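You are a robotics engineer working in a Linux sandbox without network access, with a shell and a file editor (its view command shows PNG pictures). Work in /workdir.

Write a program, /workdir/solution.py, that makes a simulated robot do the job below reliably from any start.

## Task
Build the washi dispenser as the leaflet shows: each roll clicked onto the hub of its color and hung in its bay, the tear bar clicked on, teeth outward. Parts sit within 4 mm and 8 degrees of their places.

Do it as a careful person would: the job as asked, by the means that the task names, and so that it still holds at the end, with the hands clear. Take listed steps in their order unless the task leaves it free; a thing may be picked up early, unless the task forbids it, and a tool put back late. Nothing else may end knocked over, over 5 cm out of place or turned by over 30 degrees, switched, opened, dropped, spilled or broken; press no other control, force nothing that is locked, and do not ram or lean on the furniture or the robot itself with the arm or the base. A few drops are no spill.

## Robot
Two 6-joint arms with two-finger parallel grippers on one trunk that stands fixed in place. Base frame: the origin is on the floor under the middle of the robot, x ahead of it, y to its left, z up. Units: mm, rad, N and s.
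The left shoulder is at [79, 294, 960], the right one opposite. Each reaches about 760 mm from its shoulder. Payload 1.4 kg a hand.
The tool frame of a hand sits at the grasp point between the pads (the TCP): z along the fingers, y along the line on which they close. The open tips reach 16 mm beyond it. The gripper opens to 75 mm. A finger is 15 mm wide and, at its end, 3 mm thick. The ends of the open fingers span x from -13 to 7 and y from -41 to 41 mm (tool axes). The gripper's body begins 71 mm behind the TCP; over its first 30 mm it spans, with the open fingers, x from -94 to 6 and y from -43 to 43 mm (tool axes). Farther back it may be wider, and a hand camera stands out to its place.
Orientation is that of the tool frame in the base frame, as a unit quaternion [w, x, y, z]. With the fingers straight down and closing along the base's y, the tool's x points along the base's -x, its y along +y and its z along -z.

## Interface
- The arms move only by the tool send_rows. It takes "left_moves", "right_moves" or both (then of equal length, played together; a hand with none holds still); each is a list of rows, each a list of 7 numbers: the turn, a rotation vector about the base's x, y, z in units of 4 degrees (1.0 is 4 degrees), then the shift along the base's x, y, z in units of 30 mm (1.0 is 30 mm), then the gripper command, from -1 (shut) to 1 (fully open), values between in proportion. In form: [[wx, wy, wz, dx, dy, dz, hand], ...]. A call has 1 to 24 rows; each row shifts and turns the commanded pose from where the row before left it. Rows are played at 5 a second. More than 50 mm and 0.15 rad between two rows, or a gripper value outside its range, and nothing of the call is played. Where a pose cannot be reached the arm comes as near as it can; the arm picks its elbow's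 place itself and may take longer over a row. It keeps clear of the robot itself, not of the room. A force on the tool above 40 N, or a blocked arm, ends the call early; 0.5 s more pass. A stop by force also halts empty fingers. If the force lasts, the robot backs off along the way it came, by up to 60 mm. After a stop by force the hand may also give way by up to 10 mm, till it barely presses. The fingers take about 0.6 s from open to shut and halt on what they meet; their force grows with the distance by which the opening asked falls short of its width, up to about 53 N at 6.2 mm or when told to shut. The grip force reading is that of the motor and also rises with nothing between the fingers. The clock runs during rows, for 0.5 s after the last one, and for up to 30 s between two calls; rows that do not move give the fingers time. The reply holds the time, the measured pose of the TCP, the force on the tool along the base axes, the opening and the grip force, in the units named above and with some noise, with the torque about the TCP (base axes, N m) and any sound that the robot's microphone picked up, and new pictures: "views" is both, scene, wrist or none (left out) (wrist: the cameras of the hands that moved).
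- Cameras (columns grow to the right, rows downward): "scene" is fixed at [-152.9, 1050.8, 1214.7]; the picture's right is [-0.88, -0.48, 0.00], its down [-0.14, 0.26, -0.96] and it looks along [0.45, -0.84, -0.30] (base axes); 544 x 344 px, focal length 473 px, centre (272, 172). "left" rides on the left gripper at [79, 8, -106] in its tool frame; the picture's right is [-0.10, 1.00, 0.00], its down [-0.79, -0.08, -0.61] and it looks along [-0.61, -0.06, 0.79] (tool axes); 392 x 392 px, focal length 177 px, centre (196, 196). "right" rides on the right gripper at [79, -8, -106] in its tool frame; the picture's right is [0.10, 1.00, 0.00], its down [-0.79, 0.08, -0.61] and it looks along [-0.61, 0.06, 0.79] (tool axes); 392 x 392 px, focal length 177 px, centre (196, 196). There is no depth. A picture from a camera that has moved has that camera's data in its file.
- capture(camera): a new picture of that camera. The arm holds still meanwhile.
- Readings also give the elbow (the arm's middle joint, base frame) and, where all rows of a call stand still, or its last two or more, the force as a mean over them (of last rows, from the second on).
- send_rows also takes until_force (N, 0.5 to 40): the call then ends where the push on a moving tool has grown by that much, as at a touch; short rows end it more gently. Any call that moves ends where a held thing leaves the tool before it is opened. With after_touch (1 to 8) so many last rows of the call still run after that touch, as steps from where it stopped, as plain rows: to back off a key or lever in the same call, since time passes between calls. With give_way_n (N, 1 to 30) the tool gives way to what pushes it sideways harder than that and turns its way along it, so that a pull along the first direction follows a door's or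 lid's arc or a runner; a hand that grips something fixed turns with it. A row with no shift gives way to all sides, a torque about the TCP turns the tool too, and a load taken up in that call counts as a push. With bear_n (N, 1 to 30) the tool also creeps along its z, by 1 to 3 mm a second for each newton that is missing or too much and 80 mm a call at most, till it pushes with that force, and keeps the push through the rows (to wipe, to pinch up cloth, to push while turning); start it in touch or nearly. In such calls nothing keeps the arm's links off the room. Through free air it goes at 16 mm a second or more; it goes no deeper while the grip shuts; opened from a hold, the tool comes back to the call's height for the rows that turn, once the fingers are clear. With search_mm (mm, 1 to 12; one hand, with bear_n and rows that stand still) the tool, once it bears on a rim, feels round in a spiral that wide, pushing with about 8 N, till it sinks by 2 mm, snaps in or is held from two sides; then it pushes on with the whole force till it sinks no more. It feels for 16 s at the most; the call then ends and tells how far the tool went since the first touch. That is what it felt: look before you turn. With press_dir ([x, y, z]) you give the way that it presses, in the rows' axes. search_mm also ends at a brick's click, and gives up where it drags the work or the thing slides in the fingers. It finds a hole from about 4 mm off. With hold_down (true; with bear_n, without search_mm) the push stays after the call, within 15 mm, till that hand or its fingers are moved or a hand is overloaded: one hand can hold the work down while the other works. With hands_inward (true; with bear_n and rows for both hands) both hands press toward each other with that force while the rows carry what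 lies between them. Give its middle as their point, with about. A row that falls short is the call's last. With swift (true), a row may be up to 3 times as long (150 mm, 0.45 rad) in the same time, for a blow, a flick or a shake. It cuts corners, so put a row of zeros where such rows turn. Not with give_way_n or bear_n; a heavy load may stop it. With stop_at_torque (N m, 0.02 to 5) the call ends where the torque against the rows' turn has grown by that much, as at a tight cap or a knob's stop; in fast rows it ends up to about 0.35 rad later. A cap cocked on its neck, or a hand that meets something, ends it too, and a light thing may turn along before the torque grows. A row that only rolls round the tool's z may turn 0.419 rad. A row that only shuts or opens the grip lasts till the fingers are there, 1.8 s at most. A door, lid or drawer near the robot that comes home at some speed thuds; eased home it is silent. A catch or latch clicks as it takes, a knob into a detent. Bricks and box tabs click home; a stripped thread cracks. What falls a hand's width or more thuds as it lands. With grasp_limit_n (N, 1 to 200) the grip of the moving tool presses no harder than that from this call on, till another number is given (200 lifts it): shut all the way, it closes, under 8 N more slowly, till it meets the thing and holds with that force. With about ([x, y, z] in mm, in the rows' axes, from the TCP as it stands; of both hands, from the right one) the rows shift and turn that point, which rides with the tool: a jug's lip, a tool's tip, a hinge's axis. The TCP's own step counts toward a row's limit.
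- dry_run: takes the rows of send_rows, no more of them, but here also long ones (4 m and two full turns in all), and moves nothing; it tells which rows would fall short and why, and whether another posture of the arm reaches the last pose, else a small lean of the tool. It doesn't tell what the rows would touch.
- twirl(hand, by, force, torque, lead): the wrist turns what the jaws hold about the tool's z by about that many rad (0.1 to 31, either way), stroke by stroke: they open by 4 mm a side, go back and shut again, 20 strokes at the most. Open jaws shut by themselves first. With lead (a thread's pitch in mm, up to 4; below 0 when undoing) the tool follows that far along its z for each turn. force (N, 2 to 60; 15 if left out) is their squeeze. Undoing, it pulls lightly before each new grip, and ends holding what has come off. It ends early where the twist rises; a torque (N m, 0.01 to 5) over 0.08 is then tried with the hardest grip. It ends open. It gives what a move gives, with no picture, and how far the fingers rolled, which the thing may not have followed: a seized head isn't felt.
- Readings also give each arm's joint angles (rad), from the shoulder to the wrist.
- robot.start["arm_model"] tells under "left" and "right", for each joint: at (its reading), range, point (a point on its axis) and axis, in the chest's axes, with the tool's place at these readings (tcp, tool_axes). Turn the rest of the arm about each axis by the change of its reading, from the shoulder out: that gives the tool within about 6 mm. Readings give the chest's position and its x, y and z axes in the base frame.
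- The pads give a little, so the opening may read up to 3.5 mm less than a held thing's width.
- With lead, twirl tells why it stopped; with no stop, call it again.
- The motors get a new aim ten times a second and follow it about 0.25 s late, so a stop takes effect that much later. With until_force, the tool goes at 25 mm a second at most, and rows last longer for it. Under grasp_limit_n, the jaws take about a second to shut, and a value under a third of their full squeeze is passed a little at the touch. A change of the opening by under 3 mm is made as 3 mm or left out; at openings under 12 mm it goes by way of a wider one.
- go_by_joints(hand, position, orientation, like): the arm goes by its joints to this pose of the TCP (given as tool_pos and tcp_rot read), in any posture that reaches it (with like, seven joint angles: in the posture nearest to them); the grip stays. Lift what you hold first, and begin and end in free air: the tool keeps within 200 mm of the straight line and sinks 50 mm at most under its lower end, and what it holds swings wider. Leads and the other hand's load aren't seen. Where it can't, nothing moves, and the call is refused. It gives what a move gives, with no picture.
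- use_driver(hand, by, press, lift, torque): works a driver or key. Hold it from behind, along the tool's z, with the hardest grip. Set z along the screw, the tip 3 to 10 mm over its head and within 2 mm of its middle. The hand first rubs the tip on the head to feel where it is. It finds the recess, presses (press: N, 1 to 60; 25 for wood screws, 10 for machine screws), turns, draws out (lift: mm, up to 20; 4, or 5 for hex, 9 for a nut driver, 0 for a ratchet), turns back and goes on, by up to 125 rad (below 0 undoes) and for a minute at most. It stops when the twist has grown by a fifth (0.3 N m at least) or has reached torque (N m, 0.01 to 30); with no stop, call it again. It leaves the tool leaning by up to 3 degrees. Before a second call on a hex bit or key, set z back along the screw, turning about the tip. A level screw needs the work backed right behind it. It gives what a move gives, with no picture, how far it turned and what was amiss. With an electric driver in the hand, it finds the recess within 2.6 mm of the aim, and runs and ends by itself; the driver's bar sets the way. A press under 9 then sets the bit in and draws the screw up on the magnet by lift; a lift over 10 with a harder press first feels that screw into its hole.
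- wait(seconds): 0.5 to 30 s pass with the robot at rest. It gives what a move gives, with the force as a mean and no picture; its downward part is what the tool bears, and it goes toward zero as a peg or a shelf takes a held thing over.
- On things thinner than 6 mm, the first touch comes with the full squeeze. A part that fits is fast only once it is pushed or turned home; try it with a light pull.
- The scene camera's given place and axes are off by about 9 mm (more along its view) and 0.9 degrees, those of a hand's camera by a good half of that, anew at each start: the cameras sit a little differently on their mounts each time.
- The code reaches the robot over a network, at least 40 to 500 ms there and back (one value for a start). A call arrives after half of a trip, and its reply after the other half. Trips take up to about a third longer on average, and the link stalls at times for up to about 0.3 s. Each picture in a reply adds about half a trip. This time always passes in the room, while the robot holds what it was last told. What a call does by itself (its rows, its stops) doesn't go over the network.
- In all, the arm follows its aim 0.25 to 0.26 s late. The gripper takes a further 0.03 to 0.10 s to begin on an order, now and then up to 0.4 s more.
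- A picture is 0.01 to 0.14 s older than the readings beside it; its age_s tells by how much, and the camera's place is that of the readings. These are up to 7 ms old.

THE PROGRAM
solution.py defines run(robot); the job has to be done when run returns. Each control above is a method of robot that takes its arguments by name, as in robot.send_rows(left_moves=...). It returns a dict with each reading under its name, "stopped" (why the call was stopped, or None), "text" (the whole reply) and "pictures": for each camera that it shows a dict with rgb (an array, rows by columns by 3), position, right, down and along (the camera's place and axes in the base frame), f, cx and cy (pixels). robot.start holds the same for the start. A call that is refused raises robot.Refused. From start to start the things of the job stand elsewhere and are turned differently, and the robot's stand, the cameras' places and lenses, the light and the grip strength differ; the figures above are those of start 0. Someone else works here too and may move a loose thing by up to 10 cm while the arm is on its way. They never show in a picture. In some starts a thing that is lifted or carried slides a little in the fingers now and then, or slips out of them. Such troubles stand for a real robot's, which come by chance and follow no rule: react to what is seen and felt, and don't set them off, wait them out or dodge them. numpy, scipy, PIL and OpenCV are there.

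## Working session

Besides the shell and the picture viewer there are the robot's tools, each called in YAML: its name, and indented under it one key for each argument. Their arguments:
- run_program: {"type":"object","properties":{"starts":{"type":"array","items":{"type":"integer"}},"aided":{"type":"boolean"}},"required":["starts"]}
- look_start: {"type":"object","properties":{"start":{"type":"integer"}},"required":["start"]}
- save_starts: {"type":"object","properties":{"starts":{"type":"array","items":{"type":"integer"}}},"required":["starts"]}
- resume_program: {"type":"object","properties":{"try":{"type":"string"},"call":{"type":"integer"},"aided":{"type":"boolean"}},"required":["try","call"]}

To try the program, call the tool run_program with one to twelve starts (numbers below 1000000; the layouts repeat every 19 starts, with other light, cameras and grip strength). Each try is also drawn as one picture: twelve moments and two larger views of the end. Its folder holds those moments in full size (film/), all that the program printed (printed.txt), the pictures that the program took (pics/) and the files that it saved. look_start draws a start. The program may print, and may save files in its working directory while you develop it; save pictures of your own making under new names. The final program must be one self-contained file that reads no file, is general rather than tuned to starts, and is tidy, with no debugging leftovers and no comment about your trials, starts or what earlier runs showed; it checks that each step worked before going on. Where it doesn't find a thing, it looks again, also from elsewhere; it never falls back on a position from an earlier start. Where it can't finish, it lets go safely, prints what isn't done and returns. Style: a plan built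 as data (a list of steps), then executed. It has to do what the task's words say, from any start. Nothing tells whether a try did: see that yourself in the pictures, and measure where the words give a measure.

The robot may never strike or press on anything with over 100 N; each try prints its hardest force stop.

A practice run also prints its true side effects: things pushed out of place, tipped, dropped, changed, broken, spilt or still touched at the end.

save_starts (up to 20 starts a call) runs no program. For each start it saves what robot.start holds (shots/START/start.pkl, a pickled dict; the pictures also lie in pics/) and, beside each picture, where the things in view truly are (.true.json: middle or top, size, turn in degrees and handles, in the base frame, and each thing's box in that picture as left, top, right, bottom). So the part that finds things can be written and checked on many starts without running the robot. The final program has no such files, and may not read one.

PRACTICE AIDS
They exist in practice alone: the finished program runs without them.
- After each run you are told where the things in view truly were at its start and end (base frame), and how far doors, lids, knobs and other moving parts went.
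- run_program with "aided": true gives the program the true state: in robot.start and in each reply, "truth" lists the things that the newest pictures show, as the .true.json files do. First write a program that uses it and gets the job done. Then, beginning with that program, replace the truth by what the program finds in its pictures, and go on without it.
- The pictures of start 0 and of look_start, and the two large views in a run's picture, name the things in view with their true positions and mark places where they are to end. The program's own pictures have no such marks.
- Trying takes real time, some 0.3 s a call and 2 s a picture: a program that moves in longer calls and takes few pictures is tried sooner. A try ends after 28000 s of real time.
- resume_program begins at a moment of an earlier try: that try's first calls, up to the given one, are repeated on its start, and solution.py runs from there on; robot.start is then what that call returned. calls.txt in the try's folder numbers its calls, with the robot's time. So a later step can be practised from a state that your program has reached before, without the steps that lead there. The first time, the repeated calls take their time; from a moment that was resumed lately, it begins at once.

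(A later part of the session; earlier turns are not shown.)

View /workdir/tmp/a.png

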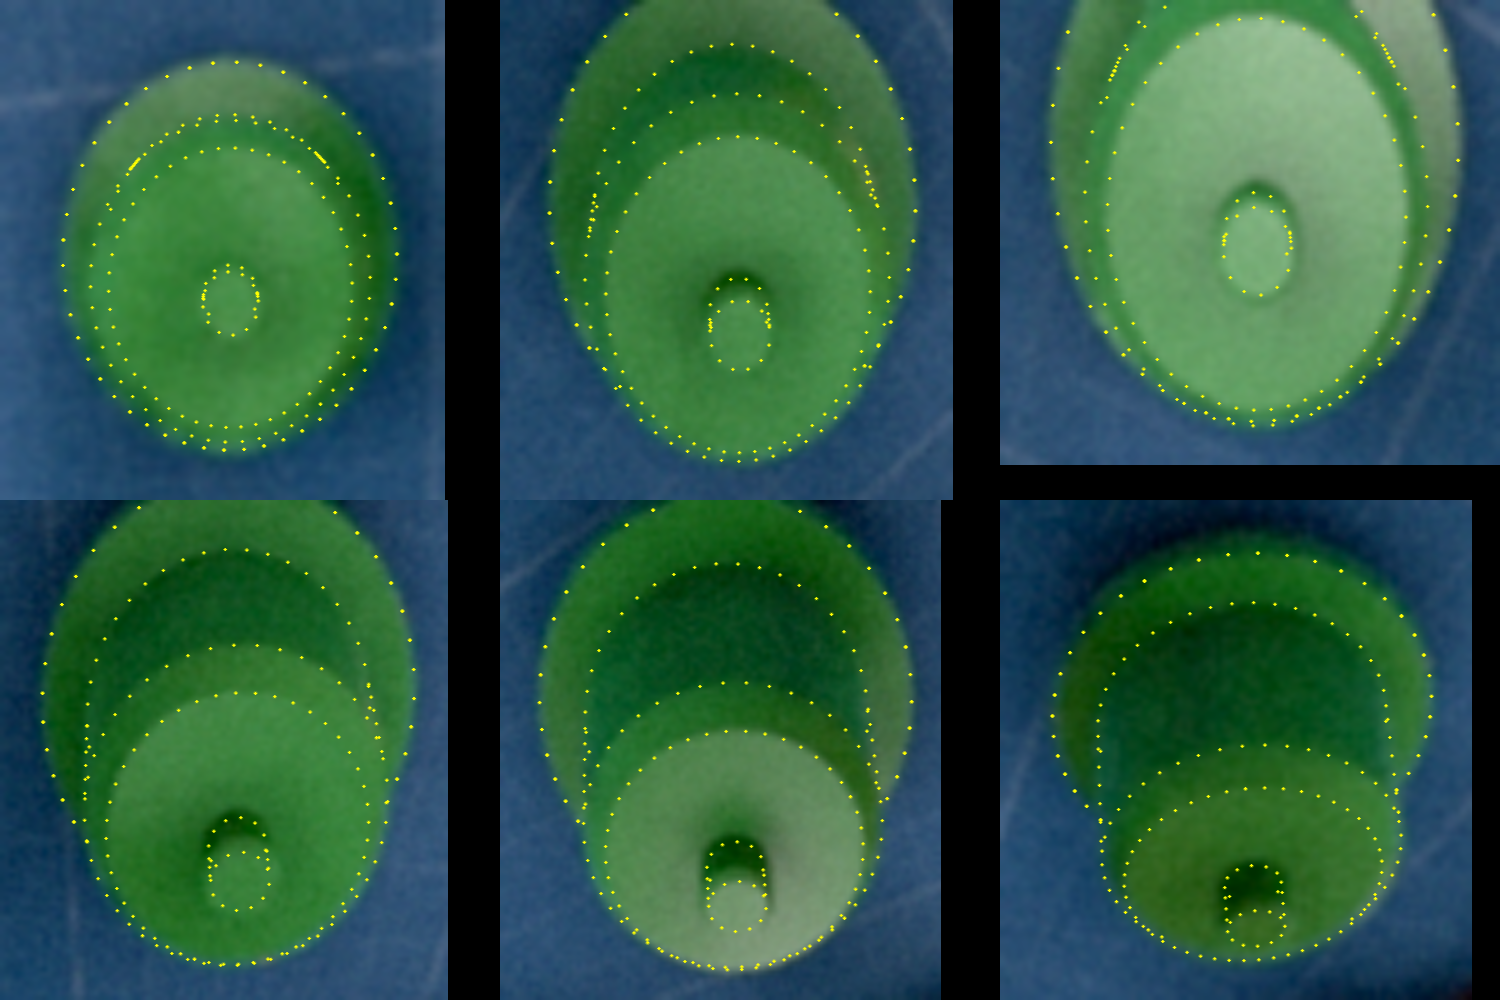

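View /workdir/tmp/b.png

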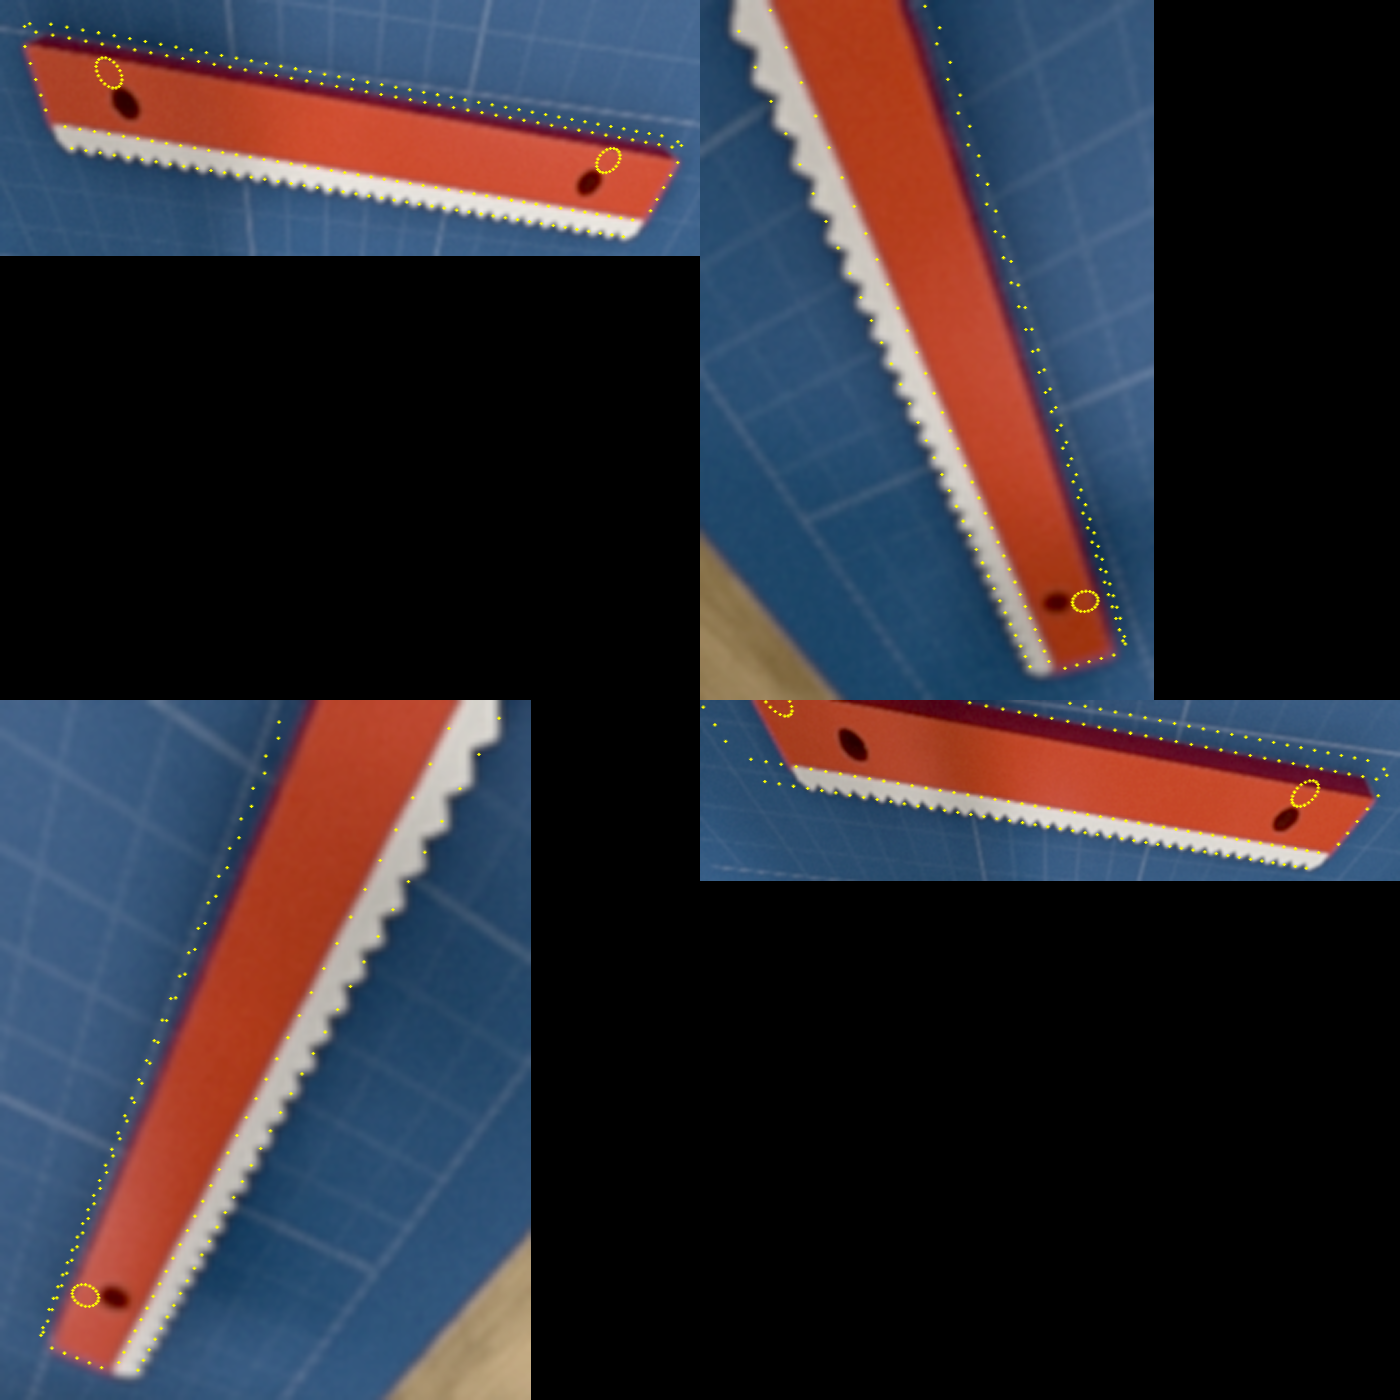

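```bash
cd /workdir; ls; ls src dev runs; wc -l src/* dev/*; cat src/10_math.py
```

```text
dev
pics
runs
shots
solution.py
src
start0
tmp
dev:
base0.py
e1.py
e2.py
e3.py
kin.py
lg.py
mat0.py
mont.py
rec.py
shape0.py
shape1.py
vis0.py

runs:
002_start1
003_start5
004_start5
005_start6
006_start6

src:
10_math.py
20_picture.py
40_arm.py
  162 src/10_math.py
  180 src/20_picture.py
  138 src/40_arm.py
   39 dev/base0.py
   30 dev/e1.py
   30 dev/e2.py
   56 dev/e3.py
   32 dev/kin.py
   20 dev/lg.py
   87 dev/mat0.py
   14 dev/mont.py
   24 dev/rec.py
   88 dev/shape0.py
   33 dev/shape1.py
   34 dev/vis0.py
  967 total
import itertools
from collections import namedtuple

import cv2
import numpy as np
from scipy.optimize import least_squares
from scipy.spatial import ConvexHull
from scipy.spatial.transform import Rotation
from scipy.ndimage import gaussian_filter1d

X, Y, Z = np.eye(3)
inv = np.linalg.inv
norm = np.linalg.norm


class Trouble(Exception):
    """A step did not work out; the caller looks again and retries or gives up."""


# ---------------------------------------------------------------- poses

def unit(v):
    return v / (norm(v, axis=-1, keepdims=True) + 1e-12)


def turn(v):
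    """Rotation matrices of rotation vectors."""
    v = np.asarray(v, float)
    return cv2.Rodrigues(v)[0] if v.ndim == 1 else Rotation.from_rotvec(v).as_matrix()


def turn_of(R):
    return Rotation.from_matrix(R).as_rotvec()


def about(axis, degrees):
    return turn(axis * np.radians(degrees))


def pose(R=None, p=None):
    T = np.eye(4)
    if R is not None:
        T[:3, :3] = R
    if p is not None:
        T[:3, 3] = p
    return T


def apply(T, P):
    return np.asarray(P, float) @ T[:3, :3].T + T[:3, 3]


def shifted(T, d):
    return pose(T[:3, :3], T[:3, 3] + d)


def nudged(T, d):
    """T shifted by d[:3] and turned about its own origin by d[3:], both in world axes."""
    return pose(turn(d[3:]) @ T[:3, :3], T[:3, 3] + d[:3])


def gap(T, T0):
    """The nudge that takes T0 to T."""
    return np.r_[T[:3, 3] - T0[:3, 3], turn_of(T[:3, :3] @ T0[:3, :3].T)]


def spread(mm, degrees):
    return np.array([mm] * 3 + [np.radians(degrees)] * 3)


def angle_about(axis, a, b):
    """Signed angle from a to b as seen along the axis."""
    along = (a * axis).sum(-1) * (b * axis).sum(-1)
    return np.arctan2((np.cross(a, b) * axis).sum(-1), (a * b).sum(-1) - along)


def heading(v):
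    return np.degrees(np.arctan2(v[1], v[0]))


def wrap(degrees):
    return (degrees + 180) % 360 - 180


def aim(yaw, lean=0.0, side=0.0):
    """Hand orientation: camera behind the heading yaw, fingers leaning ahead by lean."""
    return about(Z, yaw) @ about(Y, -lean) @ about(X, side) @ np.diag([-1.0, 1.0, -1.0])


def with_axis(axis, p):
    """A pose at p whose z is the given axis."""
    axis = unit(np.asarray(axis, float))
    x = unit(np.cross(Y if abs(axis[1]) < 0.9 else X, axis))
    return pose(np.c_[x, np.cross(axis, x), axis], p)


# ---------------------------------------------------------------- kinematics

class Chain:
    """One arm's six joints in the base frame, as the robot describes them."""

    JOINTS = [0, 1, 3, 4, 5, 6]

    def __init__(self, start, side):
        model = start["arm_model"][side]
        chest = pose(np.array(start["chest axes"]).T, start["chest position"])
        self.at = np.array(model["at"])[self.JOINTS]
        self.limits = np.array(model["range"])[self.JOINTS]
        self.points = apply(chest, np.array(model["point"])[self.JOINTS])
        self.axes = unit(np.array(model["axis"])[self.JOINTS] @ chest[:3, :3].T)
        R = turn(turn_of(chest[:3, :3] @ np.array(model["tool_axes"]).T))
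        self.tool = pose(R, apply(chest, model["tcp"]))
        p, a = self.points, self.axes
        self.wrist = p[5] + a[5] * ((p[4] - p[5]) @ a[5])

    def forward(self, q):
        """The tool's pose, and the joints' points and axes."""
        T, points, axes = np.eye(4), [], []
        for p, a, angle in zip(self.points, self.axes, q - self.at):
            points.append(T[:3, :3] @ p + T[:3, 3])
            axes.append(T[:3, :3] @ a)
            R = turn(a * angle)
            T = T @ pose(R, p - R @ p)
        return T @ self.tool, np.array(points), np.array(axes)

    def inverse(self, T):
        """Joint angles for a stack of poses, and how far each is from any limit (rad)."""
        p, a = self.points, self.axes
        n = a[1]

        def spin(axis, angle, v):
            return np.einsum("nij,nj->ni", turn(axis * angle[:, None]), v + np.zeros((len(T), 3)))

        D = T @ inv(self.tool)
        wrist = D[:, :3, :3] @ self.wrist + D[:, :3, 3] - p[0]
        t0 = angle_about(a[0], self.wrist - p[0], wrist)
        wrist = spin(a[0], -t0, wrist) + p[0]
        roll_axis = spin(a[0], -t0, D[:, :3, :3] @ a[5])
        pitch = angle_about(n, np.cross(n, a[5]), np.cross(n, roll_axis))
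        t4 = angle_about(a[4], a[5], spin(n, -pitch, roll_axis))
        rest = spin(a[4], -t4, spin(n, -pitch, spin(a[0], -t0, D[:, :3, :3] @ a[4])))
        t5 = angle_about(a[5], a[4], rest)
        reach = wrist + spin(n, pitch, p[3] - self.wrist) - p[1]
        upper, fore = p[2] - p[1], p[3] - p[2]
        cos = ((reach ** 2).sum(1) - upper @ upper - fore @ fore) / (2 * norm(upper) * norm(fore))
        bend = angle_about(n, upper, fore)
        t2 = np.sign(bend) * np.arccos(np.clip(cos, -1, 1)) - bend
        t1 = angle_about(n, upper + spin(n, t2, fore), reach)
        turns = np.c_[t0, t1, t2 * (a[2] @ n), (pitch - t1 - t2) * (a[3] @ n), t4, t5]
        middle = self.limits.mean(1)
        q = (self.at + turns - middle + np.pi) % (2 * np.pi) - np.pi + middle
        room = np.minimum(q - self.limits[:, 0], self.limits[:, 1] - q).min(1)
        stretch = np.arccos(np.clip(cos, -1, 1)) - 0.3 - np.maximum(cos - 1, 0)
        return q, np.minimum(room, stretch)

    def weight_torques(self, q):
        """Rough gravity torque on each joint (N m); the joints sag in proportion."""
        T, p, a = self.forward(q)
        centres = np.array([(p[1] + p[2]) / 2, (p[2] + p[3]) / 2, p[4], p[5], apply(T, [-40, 0, -90])])
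        load = np.array([1.2, 1.0, 0.4, 0.4, 0.7]) * 9.81e-3 * np.triu(np.ones((6, 6)))[:, 1:]
        lever = load @ centres - load.sum(1)[:, None] * p
        return a[:, 1] * lever[:, 0] - a[:, 0] * lever[:, 1]
```

```bash
cd /workdir; cat src/20_picture.py; cat src/40_arm.py
```

```text
# ---------------------------------------------------------------- pictures and the mat

MAT = np.array([170.0, 340.0])       # half sizes; the world frame is the middle of the mat's top
GRID = np.array([150.0, 320.0])      # half sizes of the printed grid
MAT_HEIGHT = 748.0


def read_at(image, uv, how=cv2.INTER_LINEAR):
    uv = np.asarray(uv, np.float32)
    flat = uv.reshape(-1, 2)
    rows = np.pad(flat, ((0, -len(flat) % 512 + 512), (0, 0))).reshape(-1, 512, 2)
    out = cv2.remap(image, rows, None, how, borderMode=cv2.BORDER_REPLICATE)
    return out.reshape(-1, *image.shape[2:])[:len(flat)].reshape(uv.shape[:-1] + image.shape[2:])


def camera_reading(data):
    R = np.array([data["right"], data["down"], data["along"]]).T
    return pose(turn(turn_of(R)), data["position"])


class Picture:
    """A camera picture with the camera's pose T in the world frame."""

    def __init__(self, data, T):
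        self.rgb = np.ascontiguousarray(data["rgb"], np.uint8)
        self.f, self.c = data["f"], np.array([data["cx"], data["cy"]]) - 0.5
        self.size = np.array(self.rgb.shape[1::-1])
        self.T, self.located = T, False
        self.light = (self.rgb.astype(np.float32) / 255) ** 2.2
        self.soft = cv2.GaussianBlur(self.rgb.astype(np.float32), (0, 0), 0.7)
        r, g, b = np.moveaxis(self.soft, 2, 0)
        self.blue = (b - r > 0.15 * (b + r + 10)) & (g > 1.15 * r) & (b > 1.05 * g)

    @property
    def eye(self):
        return self.T[:3, 3]

    def project(self, P):
        Q = (np.asarray(P, float) - self.eye) @ self.T[:3, :3]
        return Q[..., :2] / np.maximum(Q[..., 2:], 1.0) * self.f + self.c

    def rays(self, uv):
        d = (np.asarray(uv, float) - self.c) / self.f
        return np.concatenate([d, np.ones(d.shape[:-1] + (1,))], -1) @ self.T[:3, :3].T

    def on_plane(self, uv, z=0.0):
        d = self.rays(uv)
        return self.eye + d * (z - self.eye[2]) / np.minimum(d[..., 2:], -1e-3)

    def inside(self, uv, border=3):
        return ((uv > border) & (uv < self.size - 1 - border)).all(-1)

    def pixels(self):
        return np.dstack(np.meshgrid(np.arange(self.size[0]), np.arange(self.size[1])))

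    def homography(self, T):
        K = np.array([[self.f, 0, self.c[0]], [0, self.f, self.c[1]], [0, 0, 1]])
        return K @ inv(T)[:3][:, [0, 1, 3]]


class MatFinder:
    """Finds a picture's camera pose from the mat's outline and its printed grid.

    A mark is a pixel known to lie on the line where one world axis has a given value."""

    def __init__(self, pic):
        self.pic = pic
        self.pure = cv2.erode(pic.blue.astype(np.uint8), np.ones((5, 5))).astype(np.float32)
        level = np.log(pic.rgb.sum(2, dtype=np.float32) + 30)
        mean = cv2.GaussianBlur(level * self.pure, (0, 0), 2.5)
        mean /= cv2.GaussianBlur(self.pure, (0, 0), 2.5) + 1e-4
        self.ridges = np.clip(level - mean, -0.1, 0.15) * self.pure

    def outline(self, margin):
        """Pixels, with normals, where the blue area's hull meets the table."""
        pic = self.pic
        near = (np.abs(pic.on_plane(pic.pixels())[..., :2]) < MAT + margin).all(2)
        mask = cv2.morphologyEx((pic.blue & near).astype(np.uint8), cv2.MORPH_OPEN, np.ones((3, 3)))
        found = cv2.findContours(mask, cv2.RETR_EXTERNAL, cv2.CHAIN_APPROX_NONE)[0]
        found = [c for c in found if cv2.contourArea(c) > 300]
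        if not found:
            return np.zeros((0, 2)), np.zeros((0, 2))
        hull = cv2.convexHull(np.vstack(found))
        P = np.vstack(found)[::2, 0].astype(float)
        P = P[[cv2.pointPolygonTest(hull, (u, v), True) < 2 for u, v in P]]
        warmth = pic.soft[..., 0] - pic.soft[..., 2]
        smooth = cv2.GaussianBlur(warmth, (0, 0), 1.5)
        N = unit(read_at(np.dstack([cv2.Sobel(smooth, -1, 1, 0), cv2.Sobel(smooth, -1, 0, 1)]), P))
        Q = P[:, None] + np.arange(-2.5, 3.51, 0.25)[:, None] * N[:, None]
        profile = read_at(warmth, Q)
        half = (profile[:, :1] + profile[:, -1:]) / 2
        offset = 0.25 * np.clip((half - profile) / 4 + 0.5, 0, 1).sum(1) - 2.3
        keep = pic.inside(Q, 1).all(1) & (profile[:, -1] > 15)
        return (P + offset[:, None] * N)[keep], N[keep]

    def outline_marks(self, P, N, sigma):
        W = self.pic.on_plane(P)
        along = self.pic.on_plane(P + N[:, ::-1] * [-1, 1]) - W
        axis = (np.abs(along[:, 0]) > np.abs(along[:, 1])).astype(int)
        return np.c_[P, axis, np.sign(W[np.arange(len(W)), axis]) * MAT[axis], np.full(len(P), sigma)]

    def grid_marks(self, period, length):
        """One mark for each stretch of each grid line, from the picture seen from straight above."""
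        pic, half = self.pic, GRID + 10
        H = pic.homography(pic.T) @ np.array([[0.5, 0, -half[0]], [0, 0.5, -half[1]], [0, 0, 1]])
        coords = [np.arange(-h, h, 0.5) for h in half]
        size = (len(coords[0]), len(coords[1]))
        seen = H[2, 0] * np.arange(size[0]) + H[2, 1] * np.arange(size[1])[:, None] + H[2, 2] > 20
        seen &= (np.abs(coords[0]) < GRID[0] + 5) & (np.abs(coords[1]) < GRID[1] + 5)[:, None]
        ridges, pure = (cv2.warpPerspective(im, H, size, flags=cv2.INTER_LINEAR | cv2.WARP_INVERSE_MAP) * seen
                        for im in (self.ridges, self.pure))
        marks, n, reach = [], 2 * length, int(2 * min(0.45 * period, 9.5))
        for axis, lines in enumerate([np.arange(-GRID[0], GRID[0] + 1, period), np.arange(GRID[1], -GRID[1] - 1, -period)]):
            bands = size[1 - axis] // n
            value, weight = ((im.T if axis else im)[:bands * n].reshape(bands, n, -1) for im in (ridges, pure))
            total = weight.sum(1) + 1e-3
            middle = (weight * coords[1 - axis][:bands * n].reshape(bands, n, 1)).sum(1) / total
            column = (2 * (lines + half[axis])).astype(int)
            window = gaussian_filter1d(value.sum(1) / total, 1.2, axis=1)[:, column[:, None] + np.arange(-reach, reach + 1)]
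            best = np.clip(window.argmax(2), 1, 2 * reach - 1)
            a, b, c = (np.take_along_axis(window, (best + o)[..., None], 2)[..., 0] for o in (-1, 0, 1))
            offset = 0.5 * (best - reach + 0.5 * (a - c) / np.minimum(a - 2 * b + c, -1e-9))
            band, line = np.nonzero((b > 0.012) & (b > a) & (b > c) & (total[:, column] > n / 2))
            W = np.zeros((len(band), 3))
            W[:, axis], W[:, 1 - axis] = lines[line] + offset[band, line], middle[band, column[line]]
            sigma = np.clip(0.02 / b[band, line], 0.3, 2) * (1 if period == 10 else 2)
            marks.append(np.c_[pic.project(W), np.full(len(W), axis), lines[line], sigma])
        return np.vstack(marks)

    def misses(self, T, marks):
        H = inv(self.pic.homography(T))
        line = H[marks[:, 2].astype(int)] - marks[:, 3:4] * H[2]
        return ((line[:, :2] * marks[:, :2]).sum(1) + line[:, 2]) / norm(line[:, :2], axis=1)

    def settle(self, marks, guess, doubt, scale):
        """Moves the camera to fit the marks; returns the information matrix of its pose."""
        steps = spread(0.01, 0.005)
        for _ in range(3):
            T = self.pic.T
            r = self.misses(T, marks)
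            J = np.array([self.misses(nudged(T, d), marks) - r for d in np.diag(steps)]).T / steps
            w = 1 / (1 + (r / scale) ** 2) ** 2 / marks[:, 4] ** 2
            info = J.T @ (J * w[:, None]) + np.diag(doubt ** -2)
            self.pic.T = nudged(T, -np.linalg.solve(info, J.T @ (w * r) + gap(T, guess) / doubt ** 2))
        return info

    def locate(self, doubt):
        """Refines the picture's pose from a guess that is good to about doubt; None if it can't."""
        guess, rough = self.pic.T, doubt[0] > 4
        P, N = self.outline(70 if rough else 25)
        stages = [(50, 30, 6), (50, 30, 3), (50, 30, 1.5), (10, 20, 1), (10, 20, 0.6)]
        if rough and len(P):
            for scale in (40, 20, 10, 5, 2):
                self.settle(self.outline_marks(P, N, max(2, scale / 2)), guess, doubt, scale)
        for period, length, scale in stages:
            grid = self.grid_marks(period, length)
            info = self.settle(np.r_[grid, self.outline_marks(P, N, 2.0)], guess, doubt, scale)
        hits = np.abs(self.misses(self.pic.T, grid)) < 0.5
        plausible = (np.abs(gap(self.pic.T, guess)) < 4 * doubt).all()
        if hits.sum() < 40 or hits.mean() < 0.7 or not plausible:
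            self.pic.T = guess
            return None
        self.pic.located = True
        return info


def rough_mat_place(start):
    """Where the mat's middle lies in the base frame, from the blue in the first pictures."""
    xs, ys = np.arange(100, 900, 5.0), np.arange(-750, 750, 5.0)
    W = np.dstack(np.meshgrid(xs, ys, indexing="ij") + (np.full((len(xs), len(ys)), MAT_HEIGHT),))
    votes = np.zeros(W.shape[:2], np.float32)
    for data in start["pictures"].values():
        pic = Picture(data, camera_reading(data))
        wood = (pic.soft[..., 0] > 1.15 * pic.soft[..., 2]) & (pic.soft[..., 0] > 70)
        uv = pic.project(W)
        votes += read_at(pic.blue - 0.7 * wood.astype(np.float32), uv) * pic.inside(uv)
    score = cv2.blur(votes, (int(MAT[1] * 0.4), int(MAT[0] * 0.4)))
    return W[np.unravel_index(score.argmax(), score.shape)]


# ---------------------------------------------------------------- an arm

FULL_OPENING = 75.0


class Arm:
    """One arm, moved in the world frame.

    The readings come from the motors, so each located picture refines a model of their error:
    joint offsets and sag, the camera's mount and the mat's place before the robot."""

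    DOUBT = np.r_[[0.04] * 6, [1e-5, 0.004, 0.004, 0.01, 0.01, 1e-5], spread(4, 0.5),
                  [15, 15, 6, 0.003, 0.003, 0.04]]

    def __init__(self, robot, side, mat_place):
        self.robot, self.side = robot, side
        self.chain = Chain(robot.start, side)
        self.mat_place = pose(p=mat_place)
        self.take(robot.start)
        self.command = self.reading
        self.opening = FULL_OPENING
        self.nominal_mount = inv(self.command) @ camera_reading(robot.start["pictures"][side])
        self.mount = self.nominal_mount
        self.model, self.sightings = np.zeros(24), []
        self.last_fix = None

    # ---- what the arm knows of itself

    def take(self, reply):
        self.reply = reply
        w, x, y, z = reply[self.side + "_tcp_rot"]
        self.reading = pose(Rotation.from_quat([x, y, z, w]).as_matrix(), reply[self.side + "_tool_pos"])

    @property
    def width(self):
        return self.reply[self.side + "_width"]

    @property
    def force(self):
        return np.array(self.reply.get(self.side + "_mean force", self.reply[self.side + "_wrist_force"]))

    def state(self, reading):
        q = self.chain.inverse(reading[None])[0][0]
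        return q, self.chain.weight_torques(q), inv(self.chain.forward(q)[0]) @ reading

    def modelled_camera(self, state, m):
        q, torques, rest = state
        tool = self.chain.forward(q + m[:6] + m[6:12] * torques)[0] @ rest
        return inv(nudged(self.mat_place, m[18:])) @ tool @ self.nominal_mount @ nudged(np.eye(4), m[12:18])

    def camera_at(self, reading):
        T = self.modelled_camera(self.state(reading), self.model)
        if self.last_fix is None:
            return T
        away = norm(gap(reading, self.last_fix[0]) / spread(200, 50))
        return nudged(T, self.last_fix[1] * np.exp(-away ** 2))

    def tool_at(self, reading):
        return self.camera_at(reading) @ inv(self.mount)

    @property
    def tool(self):
        return self.tool_at(self.reading)

    @property
    def to_base(self):
        return nudged(self.mat_place, self.model[18:])

    @property
    def shoulder(self):
        return apply(inv(self.to_base), self.chain.points[0])

    def reading_for(self, T):
        """What the readings say when the tool truly is at T."""
        reading = self.to_base @ T
        for _ in range(4):
            reading = reading @ inv(self.tool_at(reading)) @ T
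        return reading

    def room(self, poses):
        """How far the joints stay from their limits at each of these tool poses (rad)."""
        q, room = self.chain.inverse(self.to_base @ np.asarray(poses))
        q = q - self.model[:6]
        return np.minimum(room, np.minimum(q - self.chain.limits[:, 0], self.chain.limits[:, 1] - q).min(1))

    def learn(self, reading, T, info):
        noise = inv(info) + np.diag(spread(0.8, 0.15) ** 2)
        self.sightings.append((self.state(reading), T, np.linalg.cholesky(inv(noise)).T))
        count = len(self.sightings)
        if count < 12 or (count < 60 and count % 6 == 0):
            def misfit(m):
                seen = [weight @ gap(T, self.modelled_camera(s, m)) for s, T, weight in self.sightings]
                return np.concatenate(seen + [m / self.DOUBT])
            self.model = least_squares(misfit, self.model, x_scale=self.DOUBT, loss="soft_l1", f_scale=2, max_nfev=4).x
        self.last_fix = reading, gap(T, self.modelled_camera(self.state(reading), self.model))

    def look(self, data=None):
        """A picture from this hand, located on the mat if enough of that shows."""
        if data is None:
            data = self.robot.capture(camera=self.side)["pictures"][self.side]
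        self.reading = reading = camera_reading(data) @ inv(self.nominal_mount)
        pic = Picture(data, self.camera_at(reading))
        known = len(self.sightings)
        info = MatFinder(pic).locate(spread(2, 0.5) if known > 4 else spread(8, 2) if known else spread(15, 3))
        if info is not None:
            self.learn(reading, pic.T, info)
        pic.tool, pic.arm, pic.width = pic.T @ inv(self.mount), self, self.width
        return pic

    # ---- moving

    def rows_to(self, target, step=25.0):
        d = gap(target, self.command)
        count = max(1, int(np.ceil(max(norm(d[:3]) / step, norm(d[3:]) / (0.005 * step)))))
        return [d / count] * count

    def send(self, steps, **options):
        """Plays nudges of the commanded pose; tells whether all of them were played."""
        grip = float(np.clip(2 * self.opening / FULL_OPENING - 1, -1, 1))
        for first in range(0, len(steps), 24):
            part = steps[first:first + 24]
            rows = [[*map(float, d[3:] / np.radians(4)), *map(float, d[:3] / 30), grip] for d in part]
            self.take(self.robot.send_rows(**{self.side + "_moves": rows}, views="none", **options))
            if self.reply["stopped"] or any("out of reach" in key for key in self.reply):
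                self.command = self.reading
                return False
            for d in part:
                self.command = nudged(self.command, d)
        return True

    def go(self, T, step=25.0, rest=1, **options):
        return self.send(self.rows_to(self.reading_for(T), step) + [np.zeros(6)] * rest, **options)

    def grip(self, opening, rest=3, **options):
        self.opening = opening
        return self.send([np.zeros(6)] * rest, **options)
```

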